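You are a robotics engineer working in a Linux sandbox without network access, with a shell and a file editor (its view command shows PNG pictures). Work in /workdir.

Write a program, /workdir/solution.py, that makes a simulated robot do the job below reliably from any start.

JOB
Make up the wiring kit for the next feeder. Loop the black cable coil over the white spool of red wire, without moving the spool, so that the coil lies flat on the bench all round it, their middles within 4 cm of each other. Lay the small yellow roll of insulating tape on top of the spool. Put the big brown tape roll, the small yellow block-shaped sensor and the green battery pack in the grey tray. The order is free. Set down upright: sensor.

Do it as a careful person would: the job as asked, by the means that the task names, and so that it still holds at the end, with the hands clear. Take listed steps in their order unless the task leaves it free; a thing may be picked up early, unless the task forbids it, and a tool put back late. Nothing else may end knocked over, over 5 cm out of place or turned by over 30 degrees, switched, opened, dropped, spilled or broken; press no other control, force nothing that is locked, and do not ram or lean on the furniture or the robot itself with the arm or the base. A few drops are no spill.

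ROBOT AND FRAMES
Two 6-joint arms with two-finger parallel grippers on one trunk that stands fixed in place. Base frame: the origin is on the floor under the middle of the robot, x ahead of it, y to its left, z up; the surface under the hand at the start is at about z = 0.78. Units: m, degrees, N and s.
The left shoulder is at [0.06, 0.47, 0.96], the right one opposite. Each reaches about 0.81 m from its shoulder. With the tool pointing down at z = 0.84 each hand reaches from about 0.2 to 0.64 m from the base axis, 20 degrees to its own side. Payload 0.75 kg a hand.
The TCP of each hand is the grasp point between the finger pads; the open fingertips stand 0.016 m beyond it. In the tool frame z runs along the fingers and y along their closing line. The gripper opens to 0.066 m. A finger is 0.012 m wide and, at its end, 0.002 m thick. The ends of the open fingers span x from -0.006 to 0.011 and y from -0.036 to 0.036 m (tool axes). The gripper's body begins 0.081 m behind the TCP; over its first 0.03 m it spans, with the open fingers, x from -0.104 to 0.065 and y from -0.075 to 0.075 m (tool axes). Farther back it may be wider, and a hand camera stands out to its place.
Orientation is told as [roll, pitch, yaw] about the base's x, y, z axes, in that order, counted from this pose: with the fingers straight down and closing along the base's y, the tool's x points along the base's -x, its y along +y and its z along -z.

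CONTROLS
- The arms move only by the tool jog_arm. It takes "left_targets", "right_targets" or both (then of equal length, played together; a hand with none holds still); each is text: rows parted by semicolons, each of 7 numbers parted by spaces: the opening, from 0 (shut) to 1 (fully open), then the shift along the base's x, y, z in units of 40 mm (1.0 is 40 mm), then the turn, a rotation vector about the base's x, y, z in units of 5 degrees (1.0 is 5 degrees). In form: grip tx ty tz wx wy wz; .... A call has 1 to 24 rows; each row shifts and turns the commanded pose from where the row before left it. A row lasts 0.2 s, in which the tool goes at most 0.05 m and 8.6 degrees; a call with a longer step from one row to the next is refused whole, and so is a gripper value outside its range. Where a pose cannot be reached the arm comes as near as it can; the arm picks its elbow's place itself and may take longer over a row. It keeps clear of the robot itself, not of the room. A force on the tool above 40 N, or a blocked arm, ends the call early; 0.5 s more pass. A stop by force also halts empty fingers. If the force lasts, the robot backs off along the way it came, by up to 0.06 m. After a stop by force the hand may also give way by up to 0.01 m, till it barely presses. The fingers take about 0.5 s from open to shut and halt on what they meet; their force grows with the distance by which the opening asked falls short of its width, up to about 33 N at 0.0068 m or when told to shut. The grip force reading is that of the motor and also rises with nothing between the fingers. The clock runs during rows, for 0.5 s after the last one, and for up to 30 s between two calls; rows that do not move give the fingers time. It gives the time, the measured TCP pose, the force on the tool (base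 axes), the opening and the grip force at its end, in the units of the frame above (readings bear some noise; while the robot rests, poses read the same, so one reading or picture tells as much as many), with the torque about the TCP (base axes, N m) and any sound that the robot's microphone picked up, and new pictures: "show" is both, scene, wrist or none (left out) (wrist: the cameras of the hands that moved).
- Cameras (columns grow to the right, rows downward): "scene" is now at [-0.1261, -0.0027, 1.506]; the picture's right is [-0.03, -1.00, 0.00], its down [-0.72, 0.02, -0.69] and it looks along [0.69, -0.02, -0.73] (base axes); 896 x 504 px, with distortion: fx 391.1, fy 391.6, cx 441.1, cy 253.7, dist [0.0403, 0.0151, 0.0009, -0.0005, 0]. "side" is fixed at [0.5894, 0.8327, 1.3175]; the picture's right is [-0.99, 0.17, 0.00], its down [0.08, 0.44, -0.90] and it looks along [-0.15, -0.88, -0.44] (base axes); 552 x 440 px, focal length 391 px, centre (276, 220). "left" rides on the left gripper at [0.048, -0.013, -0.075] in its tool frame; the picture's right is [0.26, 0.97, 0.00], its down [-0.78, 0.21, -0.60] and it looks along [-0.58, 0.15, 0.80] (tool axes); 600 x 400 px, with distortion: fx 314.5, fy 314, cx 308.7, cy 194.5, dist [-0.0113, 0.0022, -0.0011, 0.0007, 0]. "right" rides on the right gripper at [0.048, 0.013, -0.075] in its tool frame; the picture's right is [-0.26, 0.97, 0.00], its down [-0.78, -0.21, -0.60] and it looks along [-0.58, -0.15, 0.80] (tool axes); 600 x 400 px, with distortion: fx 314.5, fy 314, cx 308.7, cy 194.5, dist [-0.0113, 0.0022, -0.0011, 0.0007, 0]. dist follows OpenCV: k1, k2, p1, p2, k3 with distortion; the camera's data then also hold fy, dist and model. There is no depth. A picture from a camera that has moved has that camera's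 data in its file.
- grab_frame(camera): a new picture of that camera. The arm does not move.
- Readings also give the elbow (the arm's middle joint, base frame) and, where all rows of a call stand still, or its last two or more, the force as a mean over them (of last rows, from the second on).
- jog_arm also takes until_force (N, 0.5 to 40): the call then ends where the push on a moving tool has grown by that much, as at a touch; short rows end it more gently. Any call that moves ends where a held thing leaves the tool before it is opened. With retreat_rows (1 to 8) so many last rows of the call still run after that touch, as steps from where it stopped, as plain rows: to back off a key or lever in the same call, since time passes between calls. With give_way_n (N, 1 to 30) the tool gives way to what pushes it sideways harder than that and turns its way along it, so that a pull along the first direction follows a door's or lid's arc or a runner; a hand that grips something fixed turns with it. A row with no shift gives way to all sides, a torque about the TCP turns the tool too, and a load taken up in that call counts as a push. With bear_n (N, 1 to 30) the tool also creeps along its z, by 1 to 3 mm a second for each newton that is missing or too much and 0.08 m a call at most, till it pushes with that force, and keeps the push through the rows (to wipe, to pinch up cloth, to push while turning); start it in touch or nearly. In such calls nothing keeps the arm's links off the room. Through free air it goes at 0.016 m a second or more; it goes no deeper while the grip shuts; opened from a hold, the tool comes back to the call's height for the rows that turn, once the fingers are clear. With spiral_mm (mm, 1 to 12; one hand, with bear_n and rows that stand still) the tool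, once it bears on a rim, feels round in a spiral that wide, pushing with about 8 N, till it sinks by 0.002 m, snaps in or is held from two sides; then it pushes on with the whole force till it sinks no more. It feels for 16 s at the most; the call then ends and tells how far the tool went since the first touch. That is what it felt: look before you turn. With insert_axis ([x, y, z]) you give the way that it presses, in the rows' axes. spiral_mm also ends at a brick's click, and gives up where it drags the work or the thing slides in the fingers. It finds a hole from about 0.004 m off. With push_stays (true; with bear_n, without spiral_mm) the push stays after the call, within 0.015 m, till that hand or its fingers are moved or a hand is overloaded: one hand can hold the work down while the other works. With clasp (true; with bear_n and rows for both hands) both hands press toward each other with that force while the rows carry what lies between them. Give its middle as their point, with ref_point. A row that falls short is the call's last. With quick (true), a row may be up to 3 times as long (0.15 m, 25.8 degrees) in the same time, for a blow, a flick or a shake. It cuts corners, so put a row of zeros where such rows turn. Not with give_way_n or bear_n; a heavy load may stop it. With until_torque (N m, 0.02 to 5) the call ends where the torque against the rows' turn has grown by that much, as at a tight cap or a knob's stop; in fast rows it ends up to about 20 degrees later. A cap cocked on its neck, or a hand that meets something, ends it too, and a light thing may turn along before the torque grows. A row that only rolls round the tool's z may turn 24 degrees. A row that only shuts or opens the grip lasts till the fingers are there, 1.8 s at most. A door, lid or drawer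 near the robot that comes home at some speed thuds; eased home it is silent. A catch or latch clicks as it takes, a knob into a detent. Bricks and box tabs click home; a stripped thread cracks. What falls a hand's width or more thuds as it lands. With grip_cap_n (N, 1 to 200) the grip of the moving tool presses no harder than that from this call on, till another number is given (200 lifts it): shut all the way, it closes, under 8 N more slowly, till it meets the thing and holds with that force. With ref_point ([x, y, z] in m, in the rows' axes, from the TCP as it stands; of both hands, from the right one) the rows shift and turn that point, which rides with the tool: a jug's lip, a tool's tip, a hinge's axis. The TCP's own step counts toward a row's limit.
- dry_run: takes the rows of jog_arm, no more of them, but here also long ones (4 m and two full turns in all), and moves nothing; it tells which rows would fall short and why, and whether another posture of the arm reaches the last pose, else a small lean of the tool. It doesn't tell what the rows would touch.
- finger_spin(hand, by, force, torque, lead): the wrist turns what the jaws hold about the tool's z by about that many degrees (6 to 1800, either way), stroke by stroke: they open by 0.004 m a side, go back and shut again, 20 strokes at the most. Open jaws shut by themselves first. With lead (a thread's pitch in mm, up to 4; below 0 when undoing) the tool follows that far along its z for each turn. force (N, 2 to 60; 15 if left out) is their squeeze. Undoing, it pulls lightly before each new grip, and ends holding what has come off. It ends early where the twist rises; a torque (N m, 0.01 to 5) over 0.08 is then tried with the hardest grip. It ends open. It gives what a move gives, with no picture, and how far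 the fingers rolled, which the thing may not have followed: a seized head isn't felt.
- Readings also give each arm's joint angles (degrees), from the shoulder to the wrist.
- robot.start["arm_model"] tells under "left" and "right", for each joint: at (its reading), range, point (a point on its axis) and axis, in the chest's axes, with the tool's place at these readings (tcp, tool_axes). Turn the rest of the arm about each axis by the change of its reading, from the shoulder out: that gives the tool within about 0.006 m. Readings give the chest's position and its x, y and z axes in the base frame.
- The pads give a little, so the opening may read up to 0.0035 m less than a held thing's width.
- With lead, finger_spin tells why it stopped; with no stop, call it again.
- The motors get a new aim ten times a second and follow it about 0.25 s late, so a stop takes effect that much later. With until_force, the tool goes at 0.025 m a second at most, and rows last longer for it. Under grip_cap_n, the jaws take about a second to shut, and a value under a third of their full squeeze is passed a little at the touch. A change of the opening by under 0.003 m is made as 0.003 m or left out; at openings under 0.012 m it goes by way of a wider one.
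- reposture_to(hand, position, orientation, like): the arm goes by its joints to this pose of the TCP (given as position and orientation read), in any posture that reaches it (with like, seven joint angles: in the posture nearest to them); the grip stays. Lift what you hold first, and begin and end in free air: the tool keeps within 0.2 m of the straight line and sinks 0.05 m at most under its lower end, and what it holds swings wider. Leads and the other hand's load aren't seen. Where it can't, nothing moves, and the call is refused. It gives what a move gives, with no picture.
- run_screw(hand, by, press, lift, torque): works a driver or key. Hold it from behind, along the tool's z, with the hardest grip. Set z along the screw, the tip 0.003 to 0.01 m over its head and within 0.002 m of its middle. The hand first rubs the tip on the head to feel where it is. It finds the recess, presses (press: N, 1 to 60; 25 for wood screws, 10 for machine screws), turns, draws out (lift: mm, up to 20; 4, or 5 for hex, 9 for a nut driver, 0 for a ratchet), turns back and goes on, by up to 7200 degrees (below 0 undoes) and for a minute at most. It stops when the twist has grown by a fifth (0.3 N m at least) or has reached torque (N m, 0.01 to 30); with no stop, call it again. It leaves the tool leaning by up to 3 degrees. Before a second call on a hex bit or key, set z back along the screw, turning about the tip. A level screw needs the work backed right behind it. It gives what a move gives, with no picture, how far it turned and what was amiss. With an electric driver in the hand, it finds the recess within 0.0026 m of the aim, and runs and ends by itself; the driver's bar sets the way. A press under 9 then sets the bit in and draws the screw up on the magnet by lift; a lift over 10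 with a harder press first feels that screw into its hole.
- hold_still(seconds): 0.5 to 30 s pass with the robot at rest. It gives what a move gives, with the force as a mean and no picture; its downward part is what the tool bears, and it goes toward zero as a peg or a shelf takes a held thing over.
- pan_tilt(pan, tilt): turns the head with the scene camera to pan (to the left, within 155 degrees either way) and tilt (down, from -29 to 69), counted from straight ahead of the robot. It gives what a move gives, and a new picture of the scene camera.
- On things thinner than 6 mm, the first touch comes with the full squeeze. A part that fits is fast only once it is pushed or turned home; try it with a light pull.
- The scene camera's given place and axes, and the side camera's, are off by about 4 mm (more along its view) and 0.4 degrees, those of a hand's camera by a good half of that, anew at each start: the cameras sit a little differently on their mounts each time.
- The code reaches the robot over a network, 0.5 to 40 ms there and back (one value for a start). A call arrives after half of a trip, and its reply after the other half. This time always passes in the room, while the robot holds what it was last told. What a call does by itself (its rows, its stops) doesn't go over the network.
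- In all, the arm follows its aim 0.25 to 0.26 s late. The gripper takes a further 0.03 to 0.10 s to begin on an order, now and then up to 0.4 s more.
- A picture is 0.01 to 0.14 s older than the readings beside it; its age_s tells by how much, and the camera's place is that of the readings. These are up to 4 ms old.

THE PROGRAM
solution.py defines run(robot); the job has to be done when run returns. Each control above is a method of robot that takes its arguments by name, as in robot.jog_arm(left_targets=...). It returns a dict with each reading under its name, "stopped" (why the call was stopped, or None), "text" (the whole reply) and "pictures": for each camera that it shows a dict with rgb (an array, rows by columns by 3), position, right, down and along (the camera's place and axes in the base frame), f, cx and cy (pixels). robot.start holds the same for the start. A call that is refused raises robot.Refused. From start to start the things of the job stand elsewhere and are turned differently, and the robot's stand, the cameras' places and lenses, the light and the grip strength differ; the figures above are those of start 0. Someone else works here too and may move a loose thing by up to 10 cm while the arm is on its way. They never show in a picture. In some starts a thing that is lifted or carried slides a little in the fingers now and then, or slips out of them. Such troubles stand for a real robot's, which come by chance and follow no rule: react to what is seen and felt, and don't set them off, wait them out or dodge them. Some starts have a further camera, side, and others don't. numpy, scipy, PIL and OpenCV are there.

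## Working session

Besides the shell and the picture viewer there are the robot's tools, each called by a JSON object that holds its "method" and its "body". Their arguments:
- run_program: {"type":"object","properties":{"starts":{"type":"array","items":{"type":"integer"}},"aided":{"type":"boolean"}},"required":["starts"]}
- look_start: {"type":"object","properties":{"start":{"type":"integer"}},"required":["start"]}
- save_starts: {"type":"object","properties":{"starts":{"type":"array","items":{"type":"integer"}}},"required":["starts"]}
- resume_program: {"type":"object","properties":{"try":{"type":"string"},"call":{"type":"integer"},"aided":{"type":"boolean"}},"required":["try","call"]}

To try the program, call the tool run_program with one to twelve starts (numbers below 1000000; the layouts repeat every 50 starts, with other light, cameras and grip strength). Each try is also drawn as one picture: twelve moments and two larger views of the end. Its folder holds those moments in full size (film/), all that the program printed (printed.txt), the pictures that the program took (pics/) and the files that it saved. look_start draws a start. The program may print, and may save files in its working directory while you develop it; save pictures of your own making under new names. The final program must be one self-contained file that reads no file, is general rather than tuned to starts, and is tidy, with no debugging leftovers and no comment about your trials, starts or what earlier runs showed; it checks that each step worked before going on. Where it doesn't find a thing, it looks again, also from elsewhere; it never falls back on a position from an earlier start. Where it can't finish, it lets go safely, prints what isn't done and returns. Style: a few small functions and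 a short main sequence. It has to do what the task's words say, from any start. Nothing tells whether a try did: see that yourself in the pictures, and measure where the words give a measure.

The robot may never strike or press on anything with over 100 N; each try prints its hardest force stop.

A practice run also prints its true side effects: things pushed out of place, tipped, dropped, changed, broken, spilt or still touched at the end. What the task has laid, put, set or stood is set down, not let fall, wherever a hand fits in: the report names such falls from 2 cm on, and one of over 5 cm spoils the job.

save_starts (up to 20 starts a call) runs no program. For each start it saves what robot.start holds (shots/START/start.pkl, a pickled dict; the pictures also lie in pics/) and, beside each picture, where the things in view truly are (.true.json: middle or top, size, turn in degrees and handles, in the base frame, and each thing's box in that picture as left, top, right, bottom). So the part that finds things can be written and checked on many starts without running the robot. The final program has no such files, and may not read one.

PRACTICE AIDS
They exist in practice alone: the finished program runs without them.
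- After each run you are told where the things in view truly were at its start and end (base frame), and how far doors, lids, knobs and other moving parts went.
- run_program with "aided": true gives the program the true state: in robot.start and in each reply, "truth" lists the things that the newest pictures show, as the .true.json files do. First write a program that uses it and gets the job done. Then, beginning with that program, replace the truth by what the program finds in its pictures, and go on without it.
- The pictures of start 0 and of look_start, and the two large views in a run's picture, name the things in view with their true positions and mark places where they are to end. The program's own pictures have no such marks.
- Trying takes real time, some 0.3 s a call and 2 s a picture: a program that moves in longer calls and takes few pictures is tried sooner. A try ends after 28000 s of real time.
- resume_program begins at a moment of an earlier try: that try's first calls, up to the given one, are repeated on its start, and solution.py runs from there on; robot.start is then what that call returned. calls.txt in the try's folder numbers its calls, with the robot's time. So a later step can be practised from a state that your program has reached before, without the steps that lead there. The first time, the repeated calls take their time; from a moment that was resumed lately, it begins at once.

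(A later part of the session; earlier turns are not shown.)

{"method": "run_program", "body": {"starts": [23,39,50,51,52,54,55,56,57,58,59,61], "aided": true}}

```text
start 23: the program ran to its end; ended at 347 s after 176 calls; force stops 0; side effects: none; picture: runs/025_start23/film.png
truly, at the start (base frame, m): tied cable coil middle [0.401, -0.266, 0.805], turned -1.0 degrees; assembly bench near end top [0.6, -0.15, 0.78], turned -180.0 degrees; insulating tape middle [0.251, -0.065, 0.789], turned 114.0 degrees; wire spool middle [0.367, -0.082, 0.812], turned -180.0 degrees; tape roll middle [0.273, 0.117, 0.804], turned 59.0 degrees; parts tray top [0.582, 0.208, 0.784], turned -88.0 degrees; new photo sensor middle [0.285, 0.272, 0.797], turned -44.0 degrees; driver battery middle [0.38, 0.401, 0.804], turned -14.0 degrees; parts tray middle [0.582, 0.208, 0.795], turned -88.0 degrees; rubber stamp middle [0.4, 0.5, 0.819], turned -180.0 degrees
truly, at the end (base frame, m): tied cable coil middle [0.371, -0.082, 0.805], turned -2.0 degrees; assembly bench near end top [0.6, -0.15, 0.78], turned -180.0 degrees; insulating tape middle [0.368, -0.082, 0.853], turned 96.0 degrees; wire spool middle [0.367, -0.082, 0.812], turned -180.0 degrees; tape roll middle [0.588, 0.172, 0.807], turned 100.0 degrees; parts tray top [0.582, 0.208, 0.784], turned -88.0 degrees; new photo sensor middle [0.537, 0.257, 0.8], turned -88.0 degrees; driver battery middle [0.594, 0.268, 0.807], turned 2.0 degrees; test feeder plug middle [0.4, -0.55, 0.828], turned -180.0 degrees; rubber stamp middle [0.4, 0.5, 0.819], turned -180.0 degrees; ink pad middle [0.36, 0.67, 0.788], turned -180.0 degrees; test feeder outfeed shaft middle [0.454, -0.777, 0.896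], turned to 0.0 degrees (shut 0.0, open 360.0); test feeder outfeed shaft middle [0.489, -0.777, 0.913], turned to 0.0 degrees (shut 0.0, open 360.0); test feeder outfeed shaft middle [0.526, -0.777, 0.931], turned to 0.0 degrees (shut 0.0, open 360.0); test feeder gate knob middle [0.551, -0.808, 1.138], turned to 90.0 degrees (shut 0.0, open 180.0); test feeder outfeed shaft middle [0.561, -0.777, 0.949], turned to 0.0 degrees (shut 0.0, open 360.0)
truly, parts that move: test feeder outfeed shaft turns from 0 (shut) to 360 (open) degrees: 0 at the start, 0 to 0 on the way, 0 at the end; test feeder outfeed shaft turns from 0 (shut) to 360 (open) degrees: 0 at the start, 0 to 0 on the way, 0 at the end; test feeder outfeed shaft turns from 0 (shut) to 360 (open) degrees: 0 at the start, 0 to 0 on the way, 0 at the end; test feeder outfeed shaft turns from 0 (shut) to 360 (open) degrees: 0 at the start, 0 to 0 on the way, 0 at the end; test feeder gate knob turns from 0 (shut) to 180 (open) degrees: 90 at the start, 90 to 90 on the way, 90 at the end; test feeder outfeed shaft turns from 0 (shut) to 360 (open) degrees: 0 at the start, 0 to 0 on the way, 0 at the end; test feeder gate slides from 0 (shut) to 8 (open) mm: 3.7 at the start, 3.7 to 3.7 on the way, 3.7 at the end

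start 39: the program ran to its end; ended at 384 s after 192 calls; force stops 0; side effects: none; picture: runs/025_start39/film.png
truly, at the start (base frame, m): tied cable coil middle [0.397, -0.364, 0.805], turned 78.0 degrees; assembly bench near end top [0.65, -0.2, 0.78], turned 180.0 degrees; insulating tape middle [0.348, -0.15, 0.789], turned -28.0 degrees; wire spool middle [0.583, -0.117, 0.812], turned 180.0 degrees; tape roll middle [0.369, 0.091, 0.804], turned 79.0 degrees; parts tray top [0.631, 0.168, 0.784], turned -155.0 degrees; new photo sensor middle [0.313, 0.274, 0.797], turned 10.0 degrees; driver battery middle [0.42, 0.371, 0.804], turned -109.0 degrees; rubber stamp middle [0.45, 0.45, 0.819], turned 180.0 degrees; parts tray middle [0.631, 0.168, 0.795], turned -155.0 degrees
truly, at the end (base frame, m): tied cable coil middle [0.586, -0.116, 0.805], turned 41.0 degrees; insulating tape middle [0.579, -0.114, 0.853], turned -12.0 degrees; wire spool middle [0.583, -0.117, 0.812], turned 180.0 degrees; tape roll middle [0.667, 0.191, 0.807], turned 69.0 degrees; parts tray top [0.631, 0.168, 0.784], turned -155.0 degrees; new photo sensor middle [0.566, 0.185, 0.8], turned 25.0 degrees; driver battery middle [0.59, 0.137, 0.807], turned 145.0 degrees; test feeder plug middle [0.45, -0.6, 0.828], turned 180.0 degrees; ink pad middle [0.41, 0.62, 0.788], turned 180.0 degrees; rubber stamp middle [0.45, 0.45, 0.819], turned 180.0 degrees; test feeder outfeed shaft middle [0.504, -0.827, 0.896], turned to 0.0 degrees (shut 0.0, open 360.0); test feeder outfeed shaft middle [0.539, -0.827, 0.913], turned to 0.0 degrees (shut 0.0, open 360.0); test feeder outfeed shaft middle [0.575, -0.827, 0.931], turned to 0.0 degrees (shut 0.0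, open 360.0); test feeder gate knob middle [0.6, -0.858, 1.138], turned to 90.0 degrees (shut 0.0, open 180.0); test feeder outfeed shaft middle [0.611, -0.827, 0.949], turned to 0.0 degrees (shut 0.0, open 360.0); test feeder gate middle [0.624, -0.827, 1.171], slid to 0.0037 (shut 0.0, open 0.008)
truly, parts that move: test feeder outfeed shaft turns from 0 (shut) to 360 (open) degrees: 0 at the start, 0 to 0 on the way, 0 at the end; test feeder outfeed shaft turns from 0 (shut) to 360 (open) degrees: 0 at the start, 0 to 0 on the way, 0 at the end; test feeder outfeed shaft turns from 0 (shut) to 360 (open) degrees: 0 at the start, 0 to 0 on the way, 0 at the end; test feeder outfeed shaft turns from 0 (shut) to 360 (open) degrees: 0 at the start, 0 to 0 on the way, 0 at the end; test feeder gate knob turns from 0 (shut) to 180 (open) degrees: 90 at the start, 90 to 90 on the way, 90 at the end; test feeder outfeed shaft turns from 0 (shut) to 360 (open) degrees: 0 at the start, 0 to 0 on the way, 0 at the end; test feeder gate slides from 0 (shut) to 8 (open) mm: 3.7 at the start, 3.7 to 3.7 on the way, 3.7 at the end

start 50: the program ran to its end; ended at 443 s after 220 calls; force stops 0; side effects: none; picture: runs/025_start50/film.png
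truly, at the start (base frame, m): tied cable coil middle [0.472, -0.365, 0.805], turned -94.0 degrees; assembly bench near end top [0.6, -0.2, 0.78], turned 180.0 degrees; insulating tape middle [0.318, -0.147, 0.789], turned -68.0 degrees; wire spool middle [0.521, -0.145, 0.812], turned 180.0 degrees; tape roll middle [0.311, 0.112, 0.804], turned 5.0 degrees; parts tray top [0.582, 0.053, 0.784], turned 25.0 degrees; new photo sensor middle [0.311, 0.21, 0.797], turned -59.0 degrees; driver battery middle [0.473, 0.279, 0.804], turned 57.0 degrees; parts tray middle [0.582, 0.053, 0.795], turned 25.0 degrees; rubber stamp middle [0.4, 0.45, 0.819], turned 180.0 degrees
truly, at the end (base frame, m): tied cable coil middle [0.519, -0.149, 0.805], turned -36.0 degrees; assembly bench near end top [0.6, -0.2, 0.78], turned 180.0 degrees; insulating tape middle [0.523, -0.142, 0.853], turned -71.0 degrees; wire spool middle [0.521, -0.145, 0.812], turned 180.0 degrees; tape roll middle [0.61, 0.088, 0.807], turned 84.0 degrees; parts tray top [0.57, 0.076, 0.784], turned 14.0 degrees; new photo sensor middle [0.509, 0.103, 0.8], turned 14.0 degrees; driver battery middle [0.523, 0.047, 0.807], turned -61.0 degrees; test feeder plug middle [0.4, -0.6, 0.828], turned 180.0 degrees; rubber stamp middle [0.4, 0.45, 0.819], turned 180.0 degrees; ink pad middle [0.36, 0.62, 0.788], turned 180.0 degrees; test feeder outfeed shaft middle [0.454, -0.827, 0.896], turned to 0.0 degrees (shut 0.0, open 360.0); test feeder outfeed shaft middle [0.489, -0.827, 0.913], turned to 0.0 degrees (shut 0.0, open 360.0); test feeder outfeed shaft middle [0.525, -0.827, 0.931], turned to 0.0 degrees (shut 0.0, open 360.0); test feeder outfeed shaft middle [0.561, -0.827, 0.949], turned to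 0.0 degrees (shut 0.0, open 360.0); test feeder gate middle [0.574, -0.827, 1.171], slid to 0.0037 (shut 0.0, open 0.008)
truly, parts that move: test feeder gate knob turns from 0 (shut) to 180 (open) degrees: 90 at the start, 90 to 90 on the way, 90 at the end; test feeder gate slides from 0 (shut) to 8 (open) mm: 3.7 at the start, 3.7 to 3.7 on the way, 3.7 at the end; test feeder outfeed shaft turns from 0 (shut) to 360 (open) degrees: 0 at the start, 0 to 0 on the way, 0 at the end; test feeder outfeed shaft turns from 0 (shut) to 360 (open) degrees: 0 at the start, 0 to 0 on the way, 0 at the end; test feeder outfeed shaft turns from 0 (shut) to 360 (open) degrees: 0 at the start, 0 to 0 on the way, 0 at the end; test feeder outfeed shaft turns from 0 (shut) to 360 (open) degrees: 0 at the start, 0 to 0 on the way, 0 at the end; test feeder outfeed shaft turns from 0 (shut) to 360 (open) degrees: 0 at the start, 0 to 0 on the way, 0 at the end; test feeder outfeed shaft turns from 0 (shut) to 360 (open) degrees: 0 at the start, 0 to 0 on the way, 0 at the end

start 51: the program ran to its end; ended at 365 s after 177 calls; force stops 0; side effects: none; picture: runs/025_start51/film.png
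truly, at the start (base frame, m): tied cable coil middle [0.4, -0.396, 0.805], turned 83.0 degrees; assembly bench near end top [0.6, -0.25, 0.78], turned 180.0 degrees; insulating tape middle [0.29, -0.211, 0.789], turned -74.0 degrees; wire spool middle [0.413, -0.185, 0.812], turned 180.0 degrees; tape roll middle [0.374, 0.096, 0.804], turned -17.0 degrees; parts tray top [0.522, 0.098, 0.784], turned 90.0 degrees; new photo sensor middle [0.219, 0.253, 0.797], turned -131.0 degrees; driver battery middle [0.265, 0.33, 0.804], turned -176.0 degrees; parts tray middle [0.522, 0.098, 0.795], turned 90.0 degrees; rubber stamp middle [0.4, 0.4, 0.819], turned 180.0 degrees
truly, at the end (base frame, m): tied cable coil middle [0.419, -0.183, 0.805], turned 101.0 degrees; assembly bench near end top [0.6, -0.25, 0.78], turned 180.0 degrees; insulating tape middle [0.414, -0.182, 0.853], turned -93.0 degrees; wire spool middle [0.413, -0.185, 0.812], turned 180.0 degrees; tape roll middle [0.521, 0.062, 0.807], turned 5.0 degrees; parts tray top [0.522, 0.098, 0.784], turned 90.0 degrees; new photo sensor middle [0.479, 0.141, 0.8], turned 90.0 degrees; driver battery middle [0.537, 0.156, 0.807], turned -180.0 degrees; test feeder plug middle [0.4, -0.65, 0.828], turned 180.0 degrees; ink pad middle [0.36, 0.57, 0.788], turned 180.0 degrees; rubber stamp middle [0.4, 0.4, 0.819], turned 180.0 degrees; test feeder outfeed shaft middle [0.454, -0.877, 0.896], turned to 0.0 degrees (shut 0.0, open 360.0); test feeder outfeed shaft middle [0.489, -0.877, 0.913], turned to 0.0 degrees (shut 0.0, open 360.0); test feeder outfeed shaft middle [0.525, -0.877, 0.931], turned to 0.0 degrees (shut 0.0, open 360.0); test record pad middle [0.62, 0.59, 0.783], turned 180.0 degrees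; test feeder outfeed shaft middle [0.561, -0.877, 0.949], turned to 0.0 degrees (shut 0.0, open 360.0)
truly, parts that move: test feeder outfeed shaft turns from 0 (shut) to 360 (open) degrees: 0 at the start, 0 to 0 on the way, 0 at the end; test feeder outfeed shaft turns from 0 (shut) to 360 (open) degrees: 0 at the start, 0 to 0 on the way, 0 at the end; test feeder outfeed shaft turns from 0 (shut) to 360 (open) degrees: 0 at the start, 0 to 0 on the way, 0 at the end; test feeder outfeed shaft turns from 0 (shut) to 360 (open) degrees: 0 at the start, 0 to 0 on the way, 0 at the end; test feeder gate slides from 0 (shut) to 8 (open) mm: 3.7 at the start, 3.7 to 3.7 on the way, 3.7 at the end; test feeder outfeed shaft turns from 0 (shut) to 360 (open) degrees: 0 at the start, 0 to 0 on the way, 0 at the end; test feeder outfeed shaft turns from 0 (shut) to 360 (open) degrees: 0 at the start, 0 to 0 on the way, 0 at the end

start 52: the program ran to its end; ended at 439 s after 211 calls; force stops 0; side effects: none; picture: runs/025_start52/film.png
truly, at the start (base frame, m): tied cable coil middle [0.492, -0.366, 0.805], turned 83.0 degrees; assembly bench near end top [0.65, -0.2, 0.78], turned -180.0 degrees; insulating tape middle [0.354, -0.177, 0.789], turned -150.0 degrees; wire spool middle [0.468, -0.122, 0.812], turned -180.0 degrees; tape roll middle [0.338, 0.132, 0.804], turned 113.0 degrees; parts tray top [0.659, 0.155, 0.784], turned -73.0 degrees; new photo sensor middle [0.274, 0.351, 0.797], turned 126.0 degrees; driver battery middle [0.506, 0.244, 0.804], turned -43.0 degrees; rubber stamp middle [0.45, 0.45, 0.819], turned -180.0 degrees; parts tray middle [0.659, 0.155, 0.795], turned -73.0 degrees
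truly, at the end (base frame, m): tied cable coil middle [0.469, -0.126, 0.805], turned 36.0 degrees; assembly bench near end top [0.65, -0.2, 0.78], turned -180.0 degrees; insulating tape middle [0.468, -0.122, 0.853], turned -152.0 degrees; wire spool middle [0.468, -0.122, 0.812], turned -180.0 degrees; tape roll middle [0.655, 0.129, 0.807], turned 99.0 degrees; parts tray top [0.645, 0.17, 0.784], turned -83.0 degrees; new photo sensor middle [0.596, 0.217, 0.8], turned 96.0 degrees; driver battery middle [0.655, 0.217, 0.807], turned -24.0 degrees; test feeder plug middle [0.45, -0.6, 0.828], turned -180.0 degrees; ink pad middle [0.41, 0.62, 0.788], turned -180.0 degrees; rubber stamp middle [0.45, 0.45, 0.819], turned -180.0 degrees; test feeder outfeed shaft middle [0.504, -0.827, 0.896], turned to 0.0 degrees (shut 0.0, open 360.0); test feeder outfeed shaft middle [0.539, -0.827, 0.913], turned to 0.0 degrees (shut 0.0, open 360.0); test feeder outfeed shaft middle [0.576, -0.827, 0.931], turned to 0.0 degrees (shut 0.0, open 360.0); test feeder outfeed shaft middle [0.611, -0.827, 0.949], turned to 0.0 degrees (shut 0.0, open 360.0); test feeder gate knob middle [0.601, -0.858, 1.138], turned to 90.0 degrees (shut 0.0, open 180.0)
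truly, parts that move: test feeder outfeed shaft turns from 0 (shut) to 360 (open) degrees: 0 at the start, 0 to 0 on the way, 0 at the end; test feeder outfeed shaft turns from 0 (shut) to 360 (open) degrees: 0 at the start, 0 to 0 on the way, 0 at the end; test feeder gate knob turns from 0 (shut) to 180 (open) degrees: 90 at the start, 90 to 90 on the way, 90 at the end; test feeder gate slides from 0 (shut) to 8 (open) mm: 3.7 at the start, 3.7 to 3.7 on the way, 3.7 at the end; test feeder outfeed shaft turns from 0 (shut) to 360 (open) degrees: 0 at the start, 0 to 0 on the way, 0 at the end; test feeder outfeed shaft turns from 0 (shut) to 360 (open) degrees: 0 at the start, 0 to 0 on the way, 0 at the end; test feeder outfeed shaft turns from 0 (shut) to 360 (open) degrees: 0 at the start, 0 to 0 on the way, 0 at the end; test feeder outfeed shaft turns from 0 (shut) to 360 (open) degrees: 0 at the start, 0 to 0 on the way, 0 at the end

start 54: the program ran to its end; ended at 403 s after 205 calls; force stops 0; side effects: none; picture: runs/025_start54/film.png
truly, at the start (base frame, m): tied cable coil middle [0.45, -0.32, 0.805], turned 180.0 degrees; assembly bench near end top [0.65, -0.15, 0.78], turned 180.0 degrees; insulating tape middle [0.435, -0.147, 0.789], turned -147.0 degrees; wire spool middle [0.602, -0.07, 0.812], turned 180.0 degrees; tape roll middle [0.38, 0.199, 0.804], turned 72.0 degrees; parts tray top [0.6, 0.147, 0.784], turned -107.0 degrees; new photo sensor middle [0.393, 0.291, 0.797], turned 15.0 degrees; driver battery middle [0.523, 0.458, 0.804], turned -83.0 degrees; parts tray middle [0.6, 0.147, 0.795], turned -107.0 degrees; rubber stamp middle [0.45, 0.5, 0.819], turned 180.0 degrees; pliers middle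 [0.699, 0.407, 0.788], turned 180.0 degrees
truly, at the end (base frame, m): tied cable coil middle [0.598, -0.069, 0.805], turned -178.0 degrees; insulating tape middle [0.603, -0.071, 0.853], turned -105.0 degrees; wire spool middle [0.602, -0.07, 0.812], turned 180.0 degrees; tape roll middle [0.578, 0.127, 0.807], turned 50.0 degrees; parts tray top [0.592, 0.163, 0.784], turned -102.0 degrees; new photo sensor middle [0.562, 0.223, 0.8], turned 77.0 degrees; driver battery middle [0.62, 0.214, 0.807], turned 152.0 degrees; test feeder plug middle [0.45, -0.55, 0.828], turned 180.0 degrees; rubber stamp middle [0.45, 0.5, 0.819], turned 180.0 degrees; ink pad middle [0.41, 0.67, 0.788], turned 180.0 degrees; test feeder outfeed shaft middle [0.504, -0.777, 0.896], turned to 0.0 degrees (shut 0.0, open 360.0); test feeder outfeed shaft middle [0.539, -0.777, 0.913], turned to 0.0 degrees (shut 0.0, open 360.0); test feeder outfeed shaft middle [0.575, -0.777, 0.931], turned to 0.0 degrees (shut 0.0, open 360.0); test feeder gate knob middle [0.6, -0.808, 1.138], turned to 90.0 degrees (shut 0.0, open 180.0); test feeder outfeed shaft middle [0.611, -0.777, 0.949], turned to 0.0 degrees (shut 0.0, open 360.0); test feeder gate middle [0.624, -0.777, 1.171], slid to 0.0037 (shut 0.0, open 0.008)
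truly, parts that move: test feeder outfeed shaft turns from 0 (shut) to 360 (open) degrees: 0 at the start, 0 to 0 on the way, 0 at the end; test feeder outfeed shaft turns from 0 (shut) to 360 (open) degrees: 0 at the start, 0 to 0 on the way, 0 at the end; test feeder outfeed shaft turns from 0 (shut) to 360 (open) degrees: 0 at the start, 0 to 0 on the way, 0 at the end; test feeder gate knob turns from 0 (shut) to 180 (open) degrees: 90 at the start, 90 to 90 on the way, 90 at the end; test feeder gate slides from 0 (shut) to 8 (open) mm: 3.7 at the start, 3.7 to 3.7 on the way, 3.7 at the end; test feeder outfeed shaft turns from 0 (shut) to 360 (open) degrees: 0 at the start, 0 to 0 on the way, 0 at the end; test feeder outfeed shaft turns from 0 (shut) to 360 (open) degrees: 0 at the start, 0 to 0 on the way, 0 at the end

start 55: the program ran to its end; ended at 549 s after 220 calls; force stops 0; side effects: none; picture: runs/025_start55/film.png
truly, at the start (base frame, m): tied cable coil middle [0.457, -0.413, 0.805], turned -82.0 degrees; assembly bench near end top [0.6, -0.25, 0.78], turned 180.0 degrees; insulating tape middle [0.271, -0.295, 0.789], turned 31.0 degrees; wire spool middle [0.476, -0.134, 0.812], turned 180.0 degrees; tape roll middle [0.257, 0.068, 0.804], turned 98.0 degrees; parts tray top [0.516, 0.043, 0.784], turned -16.0 degrees; new photo sensor middle [0.283, 0.335, 0.797], turned 171.0 degrees; driver battery middle [0.313, 0.203, 0.804], turned -41.0 degrees; parts tray middle [0.516, 0.043, 0.795], turned -16.0 degrees; rubber stamp middle [0.4, 0.4, 0.819], turned 180.0 degrees; pliers middle [0.649, 0.307, 0.788], turned 180.0 degrees
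truly, at the end (base frame, m): tied cable coil middle [0.475, -0.136, 0.805], turned -34.0 degrees; assembly bench near end top [0.6, -0.25, 0.78], turned 180.0 degrees; insulating tape middle [0.478, -0.134, 0.853], turned 34.0 degrees; wire spool middle [0.476, -0.134, 0.812], turned 180.0 degrees; tape roll middle [0.561, 0.044, 0.807], turned -166.0 degrees; parts tray top [0.519, 0.057, 0.784], turned -17.0 degrees; new photo sensor middle [0.482, 0.112, 0.8], turned 162.0 degrees; driver battery middle [0.469, 0.056, 0.807], turned -62.0 degrees; test feeder plug middle [0.4, -0.65, 0.828], turned 180.0 degrees; ink pad middle [0.36, 0.57, 0.788], turned 180.0 degrees; rubber stamp middle [0.4, 0.4, 0.819], turned 180.0 degrees; test feeder outfeed shaft middle [0.454, -0.877, 0.896], turned to 0.0 degrees (shut 0.0, open 360.0); test feeder outfeed shaft middle [0.489, -0.877, 0.913], turned to 0.0 degrees (shut 0.0, open 360.0); test record pad middle [0.62, 0.59, 0.783], turned 180.0 degrees; test feeder outfeed shaft middle [0.525, -0.877, 0.931], turned to 0.0 degrees (shut 0.0, open 360.0); test record pad middle [0.62, 0.45, 0.783], turned 180.0 degrees
truly, parts that move: test feeder gate slides from 0 (shut) to 8 (open) mm: 3.7 at the start, 3.7 to 3.7 on the way, 3.7 at the end; test feeder gate knob turns from 0 (shut) to 180 (open) degrees: 90 at the start, 90 to 90 on the way, 90 at the end; test feeder outfeed shaft turns from 0 (shut) to 360 (open) degrees: 0 at the start, 0 to 0 on the way, 0 at the end; test feeder outfeed shaft turns from 0 (shut) to 360 (open) degrees: 0 at the start, 0 to 0 on the way, 0 at the end; test feeder outfeed shaft turns from 0 (shut) to 360 (open) degrees: 0 at the start, 0 to 0 on the way, 0 at the end; test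 feeder outfeed shaft turns from 0 (shut) to 360 (open) degrees: 0 at the start, 0 to 0 on the way, 0 at the end; test feeder outfeed shaft turns from 0 (shut) to 360 (open) degrees: 0 at the start, 0 to 0 on the way, 0 at the end

start 56: the program ran to its end; ended at 430 s after 215 calls; force stops 0; side effects: none; picture: runs/025_start56/film.png
truly, at the start (base frame, m): tied cable coil middle [0.45, -0.32, 0.805], turned -180.0 degrees; assembly bench near end top [0.65, -0.15, 0.78], turned -180.0 degrees; insulating tape middle [0.32, -0.03, 0.789], turned 77.0 degrees; wire spool middle [0.448, -0.098, 0.812], turned -180.0 degrees; tape roll middle [0.386, 0.176, 0.804], turned -134.0 degrees; parts tray top [0.621, 0.164, 0.784], turned 37.0 degrees; new photo sensor middle [0.274, 0.315, 0.797], turned -172.0 degrees; driver battery middle [0.547, 0.448, 0.804], turned 31.0 degrees; parts tray middle [0.621, 0.164, 0.795], turned 37.0 degrees; rubber stamp middle [0.45, 0.5, 0.819], turned -180.0 degrees
truly, at the end (base frame, m): tied cable coil middle [0.449, -0.093, 0.805], turned -157.0 degrees; assembly bench near end top [0.65, -0.15, 0.78], turned -180.0 degrees; insulating tape middle [0.448, -0.098, 0.853], turned 60.0 degrees; wire spool middle [0.448, -0.098, 0.812], turned 180.0 degrees; tape roll middle [0.652, 0.197, 0.807], turned -117.0 degrees; parts tray top [0.621, 0.164, 0.784], turned 37.0 degrees; new photo sensor middle [0.562, 0.171, 0.8], turned -143.0 degrees; driver battery middle [0.591, 0.121, 0.807], turned -8.0 degrees; test feeder plug middle [0.45, -0.55, 0.828], turned -180.0 degrees; rubber stamp middle [0.45, 0.5, 0.819], turned -180.0 degrees; ink pad middle [0.41, 0.67, 0.788], turned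 -180.0 degrees; test feeder outfeed shaft middle [0.504, -0.777, 0.896], turned to 0.0 degrees (shut 0.0, open 360.0); test feeder outfeed shaft middle [0.539, -0.777, 0.913], turned to 0.0 degrees (shut 0.0, open 360.0); test feeder outfeed shaft middle [0.576, -0.777, 0.931], turned to 0.0 degrees (shut 0.0, open 360.0); test feeder gate knob middle [0.601, -0.808, 1.138], turned to 90.0 degrees (shut 0.0, open 180.0); test feeder outfeed shaft middle [0.611, -0.777, 0.949], turned to 0.0 degrees (shut 0.0, open 360.0)
truly, parts that move: test feeder outfeed shaft turns from 0 (shut) to 360 (open) degrees: 0 at the start, 0 to 0 on the way, 0 at the end; test feeder gate knob turns from 0 (shut) to 180 (open) degrees: 90 at the start, 90 to 90 on the way, 90 at the end; test feeder gate slides from 0 (shut) to 8 (open) mm: 3.7 at the start, 3.7 to 3.7 on the way, 3.7 at the end; test feeder outfeed shaft turns from 0 (shut) to 360 (open) degrees: 0 at the start, 0 to 0 on the way, 0 at the end; test feeder outfeed shaft turns from 0 (shut) to 360 (open) degrees: 0 at the start, 0 to 0 on the way, 0 at the end; test feeder outfeed shaft turns from 0 (shut) to 360 (open) degrees: 0 at the start, 0 to 0 on the way, 0 at the end; test feeder outfeed shaft turns from 0 (shut) to 360 (open) degrees: 0 at the start, 0 to 0 on the way, 0 at the end; test feeder outfeed shaft turns from 0 (shut) to 360 (open) degrees: 0 at the start, 0 to 0 on the way, 0 at the end

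start 57: the program ran to its end; ended at 447 s after 232 calls; force stops 0; side effects: none; picture: runs/025_start57/film.png
truly, at the start (base frame, m): tied cable coil middle [0.546, -0.313, 0.805], turned 176.0 degrees; assembly bench near end top [0.65, -0.2, 0.78], turned 180.0 degrees; insulating tape middle [0.305, -0.167, 0.789], turned 176.0 degrees; wire spool middle [0.56, -0.071, 0.812], turned 180.0 degrees; tape roll middle [0.297, 0.011, 0.804], turned 128.0 degrees; parts tray top [0.627, 0.123, 0.784], turned 141.0 degrees; new photo sensor middle [0.364, 0.252, 0.797], turned 73.0 degrees; driver battery middle [0.453, 0.278, 0.804], turned 92.0 degrees; rubber stamp middle [0.45, 0.45, 0.819], turned 180.0 degrees; parts tray middle [0.627, 0.123, 0.795], turned 141.0 degrees; pliers middle [0.699, 0.357, 0.788], turned 180.0 degrees
truly, at the end (base frame, m): tied cable coil middle [0.56, -0.075, 0.805], turned 163.0 degrees; assembly bench near end top [0.65, -0.2, 0.78], turned 180.0 degrees; insulating tape middle [0.56, -0.072, 0.853], turned 115.0 degrees; wire spool middle [0.56, -0.071, 0.812], turned 180.0 degrees; tape roll middle [0.64, 0.113, 0.807], turned 161.0 degrees; parts tray top [0.612, 0.144, 0.784], turned 141.0 degrees; new photo sensor middle [0.544, 0.154, 0.8], turned 111.0 degrees; driver battery middle [0.589, 0.193, 0.807], turned 126.0 degrees; test feeder plug middle [0.45, -0.6, 0.828], turned 180.0 degrees; ink pad middle [0.41, 0.62, 0.788], turned 180.0 degrees; rubber stamp middle [0.45, 0.45, 0.819], turned 180.0 degrees; test feeder outfeed shaft middle [0.504, -0.827, 0.896], turned to 0.0 degrees (shut 0.0, open 360.0); test feeder outfeed shaft middle [0.539, -0.827, 0.913], turned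 to 0.0 degrees (shut 0.0, open 360.0); test feeder outfeed shaft middle [0.575, -0.827, 0.931], turned to 0.0 degrees (shut 0.0, open 360.0); test feeder outfeed shaft middle [0.611, -0.827, 0.949], turned to 0.0 degrees (shut 0.0, open 360.0); test feeder gate middle [0.624, -0.827, 1.171], slid to 0.0037 (shut 0.0, open 0.008)
truly, parts that move: test feeder outfeed shaft turns from 0 (shut) to 360 (open) degrees: 0 at the start, 0 to 0 on the way, 0 at the end; test feeder outfeed shaft turns from 0 (shut) to 360 (open) degrees: 0 at the start, 0 to 0 on the way, 0 at the end; test feeder gate knob turns from 0 (shut) to 180 (open) degrees: 90 at the start, 90 to 90 on the way, 90 at the end; test feeder gate slides from 0 (shut) to 8 (open) mm: 3.7 at the start, 3.7 to 3.7 on the way, 3.7 at the end; test feeder outfeed shaft turns from 0 (shut) to 360 (open) degrees: 0 at the start, 0 to 0 on the way, 0 at the end; test feeder outfeed shaft turns from 0 (shut) to 360 (open) degrees: 0 at the start, 0 to 0 on the way, 0 at the end; test feeder outfeed shaft turns from 0 (shut) to 360 (open) degrees: 0 at the start, 0 to 0 on the way, 0 at the end; test feeder outfeed shaft turns from 0 (shut) to 360 (open) degrees: 0 at the start, 0 to 0 on the way, 0 at the end

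start 58: the program ran to its end; ended at 371 s after 189 calls; force stops 0; side effects: none; picture: runs/025_start58/film.png
truly, at the start (base frame, m): tied cable coil middle [0.345, -0.358, 0.805], turned -9.0 degrees; assembly bench near end top [0.6, -0.2, 0.78], turned -180.0 degrees; insulating tape middle [0.257, -0.05, 0.789], turned 11.0 degrees; wire spool middle [0.542, -0.161, 0.812], turned -180.0 degrees; tape roll middle [0.368, 0.144, 0.804], turned -86.0 degrees; parts tray top [0.579, 0.138, 0.784], turned -1.0 degrees; new photo sensor middle [0.238, 0.185, 0.797], turned -63.0 degrees; driver battery middle [0.354, 0.323, 0.804], turned 162.0 degrees; parts tray middle [0.579, 0.138, 0.795], turned -1.0 degrees; rubber stamp middle [0.4, 0.45, 0.819], turned -180.0 degrees
truly, at the end (base frame, m): tied cable coil middle [0.545, -0.166, 0.805], turned -24.0 degrees; assembly bench near end top [0.6, -0.2, 0.78], turned -180.0 degrees; insulating tape middle [0.543, -0.16, 0.853], turned -33.0 degrees; wire spool middle [0.542, -0.161, 0.812], turned -180.0 degrees; tape roll middle [0.612, 0.14, 0.807], turned -64.0 degrees; parts tray top [0.579, 0.138, 0.784], turned -1.0 degrees; new photo sensor middle [0.528, 0.181, 0.8], turned -1.0 degrees; driver battery middle [0.522, 0.123, 0.807], turned 104.0 degrees; test feeder plug middle [0.4, -0.6, 0.828], turned -180.0 degrees; rubber stamp middle [0.4, 0.45, 0.819], turned -180.0 degrees; ink pad middle [0.36, 0.62, 0.788], turned -180.0 degrees; test feeder outfeed shaft middle [0.454, -0.827, 0.896], turned to 0.0 degrees (shut 0.0, open 360.0); test feeder outfeed shaft middle [0.489, -0.827, 0.913], turned to 0.0 degrees (shut 0.0, open 360.0); test feeder outfeed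 shaft middle [0.526, -0.827, 0.931], turned to 0.0 degrees (shut 0.0, open 360.0); test feeder outfeed shaft middle [0.561, -0.827, 0.949], turned to 0.0 degrees (shut 0.0, open 360.0); test feeder gate middle [0.574, -0.827, 1.171], slid to 0.0037 (shut 0.0, open 0.008)
truly, parts that move: test feeder outfeed shaft turns from 0 (shut) to 360 (open) degrees: 0 at the start, 0 to 0 on the way, 0 at the end; test feeder gate knob turns from 0 (shut) to 180 (open) degrees: 90 at the start, 90 to 90 on the way, 90 at the end; test feeder gate slides from 0 (shut) to 8 (open) mm: 3.7 at the start, 3.7 to 3.7 on the way, 3.7 at the end; test feeder outfeed shaft turns from 0 (shut) to 360 (open) degrees: 0 at the start, 0 to 0 on the way, 0 at the end; test feeder outfeed shaft turns from 0 (shut) to 360 (open) degrees: 0 at the start, 0 to 0 on the way, 0 at the end; test feeder outfeed shaft turns from 0 (shut) to 360 (open) degrees: 0 at the start, 0 to 0 on the way, 0 at the end; test feeder outfeed shaft turns from 0 (shut) to 360 (open) degrees: 0 at the start, 0 to 0 on the way, 0 at the end

start 59: the program ran to its end; ended at 425 s after 211 calls; force stops 0; side effects: none; picture: runs/025_start59/film.png
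truly, at the start (base frame, m): tied cable coil middle [0.348, -0.386, 0.805], turned -88.0 degrees; assembly bench near end top [0.65, -0.2, 0.78], turned -180.0 degrees; insulating tape middle [0.434, -0.194, 0.789], turned -176.0 degrees; wire spool middle [0.375, -0.062, 0.812], turned -180.0 degrees; tape roll middle [0.299, 0.208, 0.804], turned 177.0 degrees; parts tray top [0.649, 0.127, 0.784], turned -92.0 degrees; new photo sensor middle [0.267, 0.307, 0.797], turned -144.0 degrees; driver battery middle [0.409, 0.319, 0.804], turned 154.0 degrees; rubber stamp middle [0.45, 0.45, 0.819], turned -180.0 degrees; parts tray middle [0.649, 0.127, 0.795], turned -92.0 degrees
truly, at the end (base frame, m): tied cable coil middle [0.371, -0.065, 0.805], turned -91.0 degrees; assembly bench near end top [0.65, -0.2, 0.78], turned -180.0 degrees; insulating tape middle [0.376, -0.061, 0.853], turned -162.0 degrees; wire spool middle [0.375, -0.062, 0.812], turned -180.0 degrees; tape roll middle [0.625, 0.097, 0.807], turned -171.0 degrees; parts tray top [0.634, 0.137, 0.784], turned -97.0 degrees; new photo sensor middle [0.599, 0.197, 0.8], turned 83.0 degrees; driver battery middle [0.654, 0.189, 0.807], turned -8.0 degrees; test feeder plug middle [0.45, -0.6, 0.828], turned -180.0 degrees; rubber stamp middle [0.45, 0.45, 0.819], turned -180.0 degrees; ink pad middle [0.41, 0.62, 0.788], turned -180.0 degrees; test feeder outfeed shaft middle [0.504, -0.827, 0.896], turned to 0.0 degrees (shut 0.0, open 360.0); test feeder outfeed shaft middle [0.539, -0.827, 0.913], turned to 0.0 degrees (shut 0.0, open 360.0); test feeder outfeed shaft middle [0.576, -0.827, 0.931], turned to 0.0 degrees (shut 0.0, open 360.0); test feeder outfeed shaft middle [0.611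, -0.827, 0.949], turned to 0.0 degrees (shut 0.0, open 360.0); test feeder gate knob middle [0.601, -0.858, 1.138], turned to 90.0 degrees (shut 0.0, open 180.0)
truly, parts that move: test feeder outfeed shaft turns from 0 (shut) to 360 (open) degrees: 0 at the start, 0 to 0 on the way, 0 at the end; test feeder outfeed shaft turns from 0 (shut) to 360 (open) degrees: 0 at the start, 0 to 0 on the way, 0 at the end; test feeder gate knob turns from 0 (shut) to 180 (open) degrees: 90 at the start, 90 to 90 on the way, 90 at the end; test feeder gate slides from 0 (shut) to 8 (open) mm: 3.7 at the start, 3.7 to 3.7 on the way, 3.7 at the end; test feeder outfeed shaft turns from 0 (shut) to 360 (open) degrees: 0 at the start, 0 to 0 on the way, 0 at the end; test feeder outfeed shaft turns from 0 (shut) to 360 (open) degrees: 0 at the start, 0 to 0 on the way, 0 at the end

start 61: the program ran to its end; ended at 413 s after 198 calls; force stops 0; side effects: none; picture: runs/025_start61/film.png
truly, at the start (base frame, m): tied cable coil middle [0.395, -0.407, 0.805], turned -90.0 degrees; assembly bench near end top [0.6, -0.25, 0.78], turned 180.0 degrees; insulating tape middle [0.36, -0.244, 0.789], turned 92.0 degrees; wire spool middle [0.48, -0.223, 0.812], turned 180.0 degrees; tape roll middle [0.297, 0.072, 0.804], turned -101.0 degrees; parts tray top [0.536, 0.005, 0.784], turned -172.0 degrees; new photo sensor middle [0.287, 0.217, 0.797], turned -176.0 degrees; driver battery middle [0.377, 0.311, 0.804], turned 137.0 degrees; parts tray middle [0.536, 0.005, 0.795], turned -172.0 degrees; rubber stamp middle [0.4, 0.4, 0.819], turned 180.0 degrees; test feeder plug middle [0.4, -0.65, 0.828], turned 180.0 degrees; pliers middle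 [0.649, 0.307, 0.788], turned 180.0 degrees; test feeder cord middle [0.644, -0.628, 0.79]
truly, at the end (base frame, m): tied cable coil middle [0.478, -0.228, 0.805], turned -45.0 degrees; assembly bench near end top [0.6, -0.25, 0.78], turned 180.0 degrees; insulating tape middle [0.48, -0.223, 0.853], turned 90.0 degrees; wire spool middle [0.48, -0.223, 0.812], turned 180.0 degrees; tape roll middle [0.581, 0.006, 0.807], turned -114.0 degrees; parts tray top [0.536, 0.005, 0.784], turned -172.0 degrees; new photo sensor middle [0.479, 0.034, 0.8], turned -171.0 degrees; driver battery middle [0.488, -0.02, 0.807], turned -67.0 degrees; test feeder plug middle [0.4, -0.65, 0.828], turned 180.0 degrees; ink pad middle [0.36, 0.57, 0.788], turned 180.0 degrees; rubber stamp middle [0.4, 0.4, 0.819], turned 180.0 degrees; test feeder outfeed shaft middle [0.454, -0.877, 0.896], turned to 0.0 degrees (shut 0.0, open 360.0); test feeder outfeed shaft middle [0.489, -0.877, 0.913], turned to 0.0 degrees (shut 0.0, open 360.0); test feeder outfeed shaft middle [0.525, -0.877, 0.931], turned to 0.0 degrees (shut 0.0, open 360.0); test record pad middle [0.62, 0.59, 0.783], turned 180.0 degrees; test record pad middle [0.62, 0.45, 0.783], turned 180.0 degrees
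truly, parts that move: test feeder outfeed shaft turns from 0 (shut) to 360 (open) degrees: 0 at the start, 0 to 0 on the way, 0 at the end; test feeder gate slides from 0 (shut) to 8 (open) mm: 3.7 at the start, 3.7 to 3.7 on the way, 3.7 at the end; test feeder gate knob turns from 0 (shut) to 180 (open) degrees: 90 at the start, 90 to 90 on the way, 90 at the end; test feeder outfeed shaft turns from 0 (shut) to 360 (open) degrees: 0 at the start, 0 to 0 on the way, 0 at the end; test feeder outfeed shaft turns from 0 (shut) to 360 (open) degrees: 0 at the start, 0 to 0 on the way, 0 at the end; test feeder outfeed shaft turns from 0 (shut) to 360 (open) degrees: 0 at the start, 0 to 0 on the way, 0 at the end; test feeder outfeed shaft turns from 0 (shut) to 360 (open) degrees: 0 at the start, 0 to 0 on the way, 0 at the end
```

```bash
cd /workdir; python3 sm.py 025 | sed -E 's/ down\[[^]]*\]//g; s/ w0\.[0-9]*//g; s/\| None none \| None none <The kit is made up.>/OK/; s/ calls.*//' | fold -w 250
```

```text
== 025_start23 | tape r1.5 t-0 | coil r2.6 t-0 L12:coil@s*:moved0.77/0.9e(0,-3,1 tilt 15/14) sag23 | roll l1.2 t20 | sensor l0.3 t-0 | battery l1.1 t8 OK <cpu 91
== 025_start39 | tape r2.9 t28 | coil r2.9 t-0 L12:coil@s*:moved0.75/0.9e(-4,-3,-2 tilt 11/11) L13:coil@s*:moved0.76/0.7e(-3,-3,-2 tilt 7/7) sag25 | roll l2.1 t35 L20:roll@l*:moved0.64/0.3e(0,-5,-2 tilt 4/3) L21:roll@l*:moved0.44/0.5e(-8,-4,8 tilt 24
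/23) | NUDGE l1.0 t28 | sensor l0.5 t15 | battery l1.7 t30 L38:stam@l:moved0.52/0.4e(-3,-11,-5,24d) OK <cpu 97
== 025_start50 | tray l0.7 t10 | tape r1.7 t-0 | coil r2.8 t-8 L17:coil@s*:moved0.70/0.6e(-2,-3,3 tilt 17/17) sag21 | roll l2.2 t35 L26:roll@l*:moved0.67/0.2e(-5,4,13 tilt 11/8) | NUDGE l2.0 t28 | sensor l0.5 t15 | battery l1.4 t23 OK <cpu 102
== 025_start51 | tape r1.5 t-0 | coil r2.0 t-0 L12:coil@s*:moved0.70/0.9e(3,-5,1 tilt 19/17) sag24 | roll l1.1 t20 | sensor l1.7 t-15 | battery l1.3 t15 OK <cpu 101
== 025_start52 | tray l1.0 t20 | tape r1.5 t-0 | coil r2.8 t-8 L16:coil@s*:moved0.67/0.9e(-3,0,-1 tilt 8/8) sag15 | roll l2.8 t35 | NUDGE l1.2 t35 | sensor l1.2 t15 | battery l1.5 t30 OK <cpu 128
== 025_start54 | tray l0.3 t10 | tape r3.6 t42 | coil r3.2 t8 L16:coil@s*:moved0.69/0.6e(1,4,-3 tilt 9/10) sag15 | roll l1.2 t20 | sensor l0.4 t8 | battery l1.8 t23 OK <cpu 97
== 025_start55 L0:batt@s:found0.31/1.0 | tray l0.2 t-0 | tape r1.6 t-0 | coil r2.8 t8 L16:coil@s*:moved0.66/0.7e(3,-4,-4 tilt 7/7) sag14 | roll l2.2 t28 L27:coil@l:moved0.43/0.3e(5,-18,-2) {c128 miss -1.4 0.4 -6.7} | NUDGE l0.4 t20 | sensor l0.4 t8 |
 battery l0.5 t15 OK <cpu 223
== 025_start56 | tape r1.5 t-0 | coil r2.7 t8 L13:coil@s*:moved0.79/0.7e(-6,5,2 tilt 10/11) sag22 | roll l1.7 t28 | NUDGE l1.9 t28 | sensor l0.6 t15 | battery l1.1 t30 !! 175 (left): the held thing left the tool [] L40:batt@s:found0.54/1.0e(0,6,0,6d)
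 | battery l1.1 t30 OK <cpu 107
== 025_start57 | tape r3.2 t28 | coil r2.7 t-0 L12:coil@s*:moved0.81/0.8e(-2,5,-1 tilt 9/10) sag16 | roll l2.9 t20 L18:roll@s:gone0.22/0.8e(-45,-45,0) L18:roll@l:moved0.75/0.9e(-2,0,0) <the roll (moved)> | tray l0.5 t10 | roll l2.6 t20 | NUDGE l2.0 t
28 | sensor l1.2 t15 | battery l1.1 t15 OK <cpu 114
== 025_start58 | tape r2.0 t10 | coil r2.6 t-0 L12:coil@s*:moved0.70/0.8e(-6,2,1 tilt 11/12) sag18 | roll l1.6 t28 | sensor l0.5 t-7 | battery l2.0 t15 L36:batt@l*:moved0.30/0.8e(8,-2,10,0d tilt 26/1) L37:batt@l*:moved0.84/0.6e(0,0,-2,-1d tilt 26/26)
 <the battery (moved)> OK <cpu 89
== 025_start59 | tray l0.7 t20 | tape r1.5 t-0 | coil r2.8 t-0 L16:coil@s*:moved0.76/0.5e(-2,1,-2 tilt 9/10) sag15 | roll l3.0 t35 L24:roll@l*:moved0.48/0.3e(0,2,-3 tilt 5/7) | NUDGE l1.2 t35 | sensor l1.5 t-15 | battery l4.0 t-30 OK <cpu 101
== 025_start61 | tape r1.5 t-0 | coil r2.7 t-0 sag11 | roll r3.2 t28 L21:roll@r*:moved0.51/0.3e(0,3,-2 tilt 4/2) | NUDGE l1.5 t35 | sensor l0.9 t22 L29:sens@s:moved0.61/1.0e(0,3,1,0d) <the sensor (moved)> | sensor l0.8 t22 | battery l3.5 t-30 OK <cpu
 114
```

```bash
cd /workdir; ls; cat mk.sh; wc -l src/*.py; ls runs | tail -20
```

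```text
__pycache__
c1.py
c2.py
c3.py
c4.py
cl.sh
coilset.pkl
crops.py
dev.py
e1.py
e2.py
ed.py
hist
mk.sh
mont.py
o.txt
p1.py
p2.py
p3.py
p4.py
pics
plot.py
q1.py
rp.py
runs
sensorset.pkl
shots
sl.py
sm.py
solution.py
src
start0
summ.py
t1.py
t10.py
t11.py
t12.py
t13.py
t14.py
t15.py
t16.py
t17.py
t18.py
t19.py
t2.py
t20.py
t21.py
t22.py
t23.py
t24.py
t25.py
t26.py
t27.py
t28.py
t29.py
t3.py
t4.py
t5.py
t6.py
t7.py
t8.py
t9.py
truth.py
v
vw.py
x1.py
x2.py
x3.py
x3.txt
x4.py
#!/bin/bash
cd /workdir
if [ "$1" = final ]; then cat src/[a-y]_*.py > solution.py; else cat src/[a-z]_*.py > solution.py; fi
python3 -m py_compile solution.py; mkdir -p hist; tar czf hist/$(date +%d%H%M%S).tgz src/*.py; wc -l solution.py
   93 src/a_geometry.py
  126 src/b_shapes.py
  209 src/c_vision.py
   74 src/d_build.py
  113 src/e_world.py
   55 src/exp2.py
  231 src/f_find.py
  316 src/g_plan.py
  127 src/h_arm.py
  365 src/i_job.py
   24 src/kin0.py
   81 src/z_dev.py
 1814 total
023_start26
023_start4
023_start5
024_start1
024_start2
024_start23
024_start6
024_start7
025_start23
025_start39
025_start50
025_start51
025_start52
025_start54
025_start55
025_start56
025_start57
025_start58
025_start59
025_start61
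```

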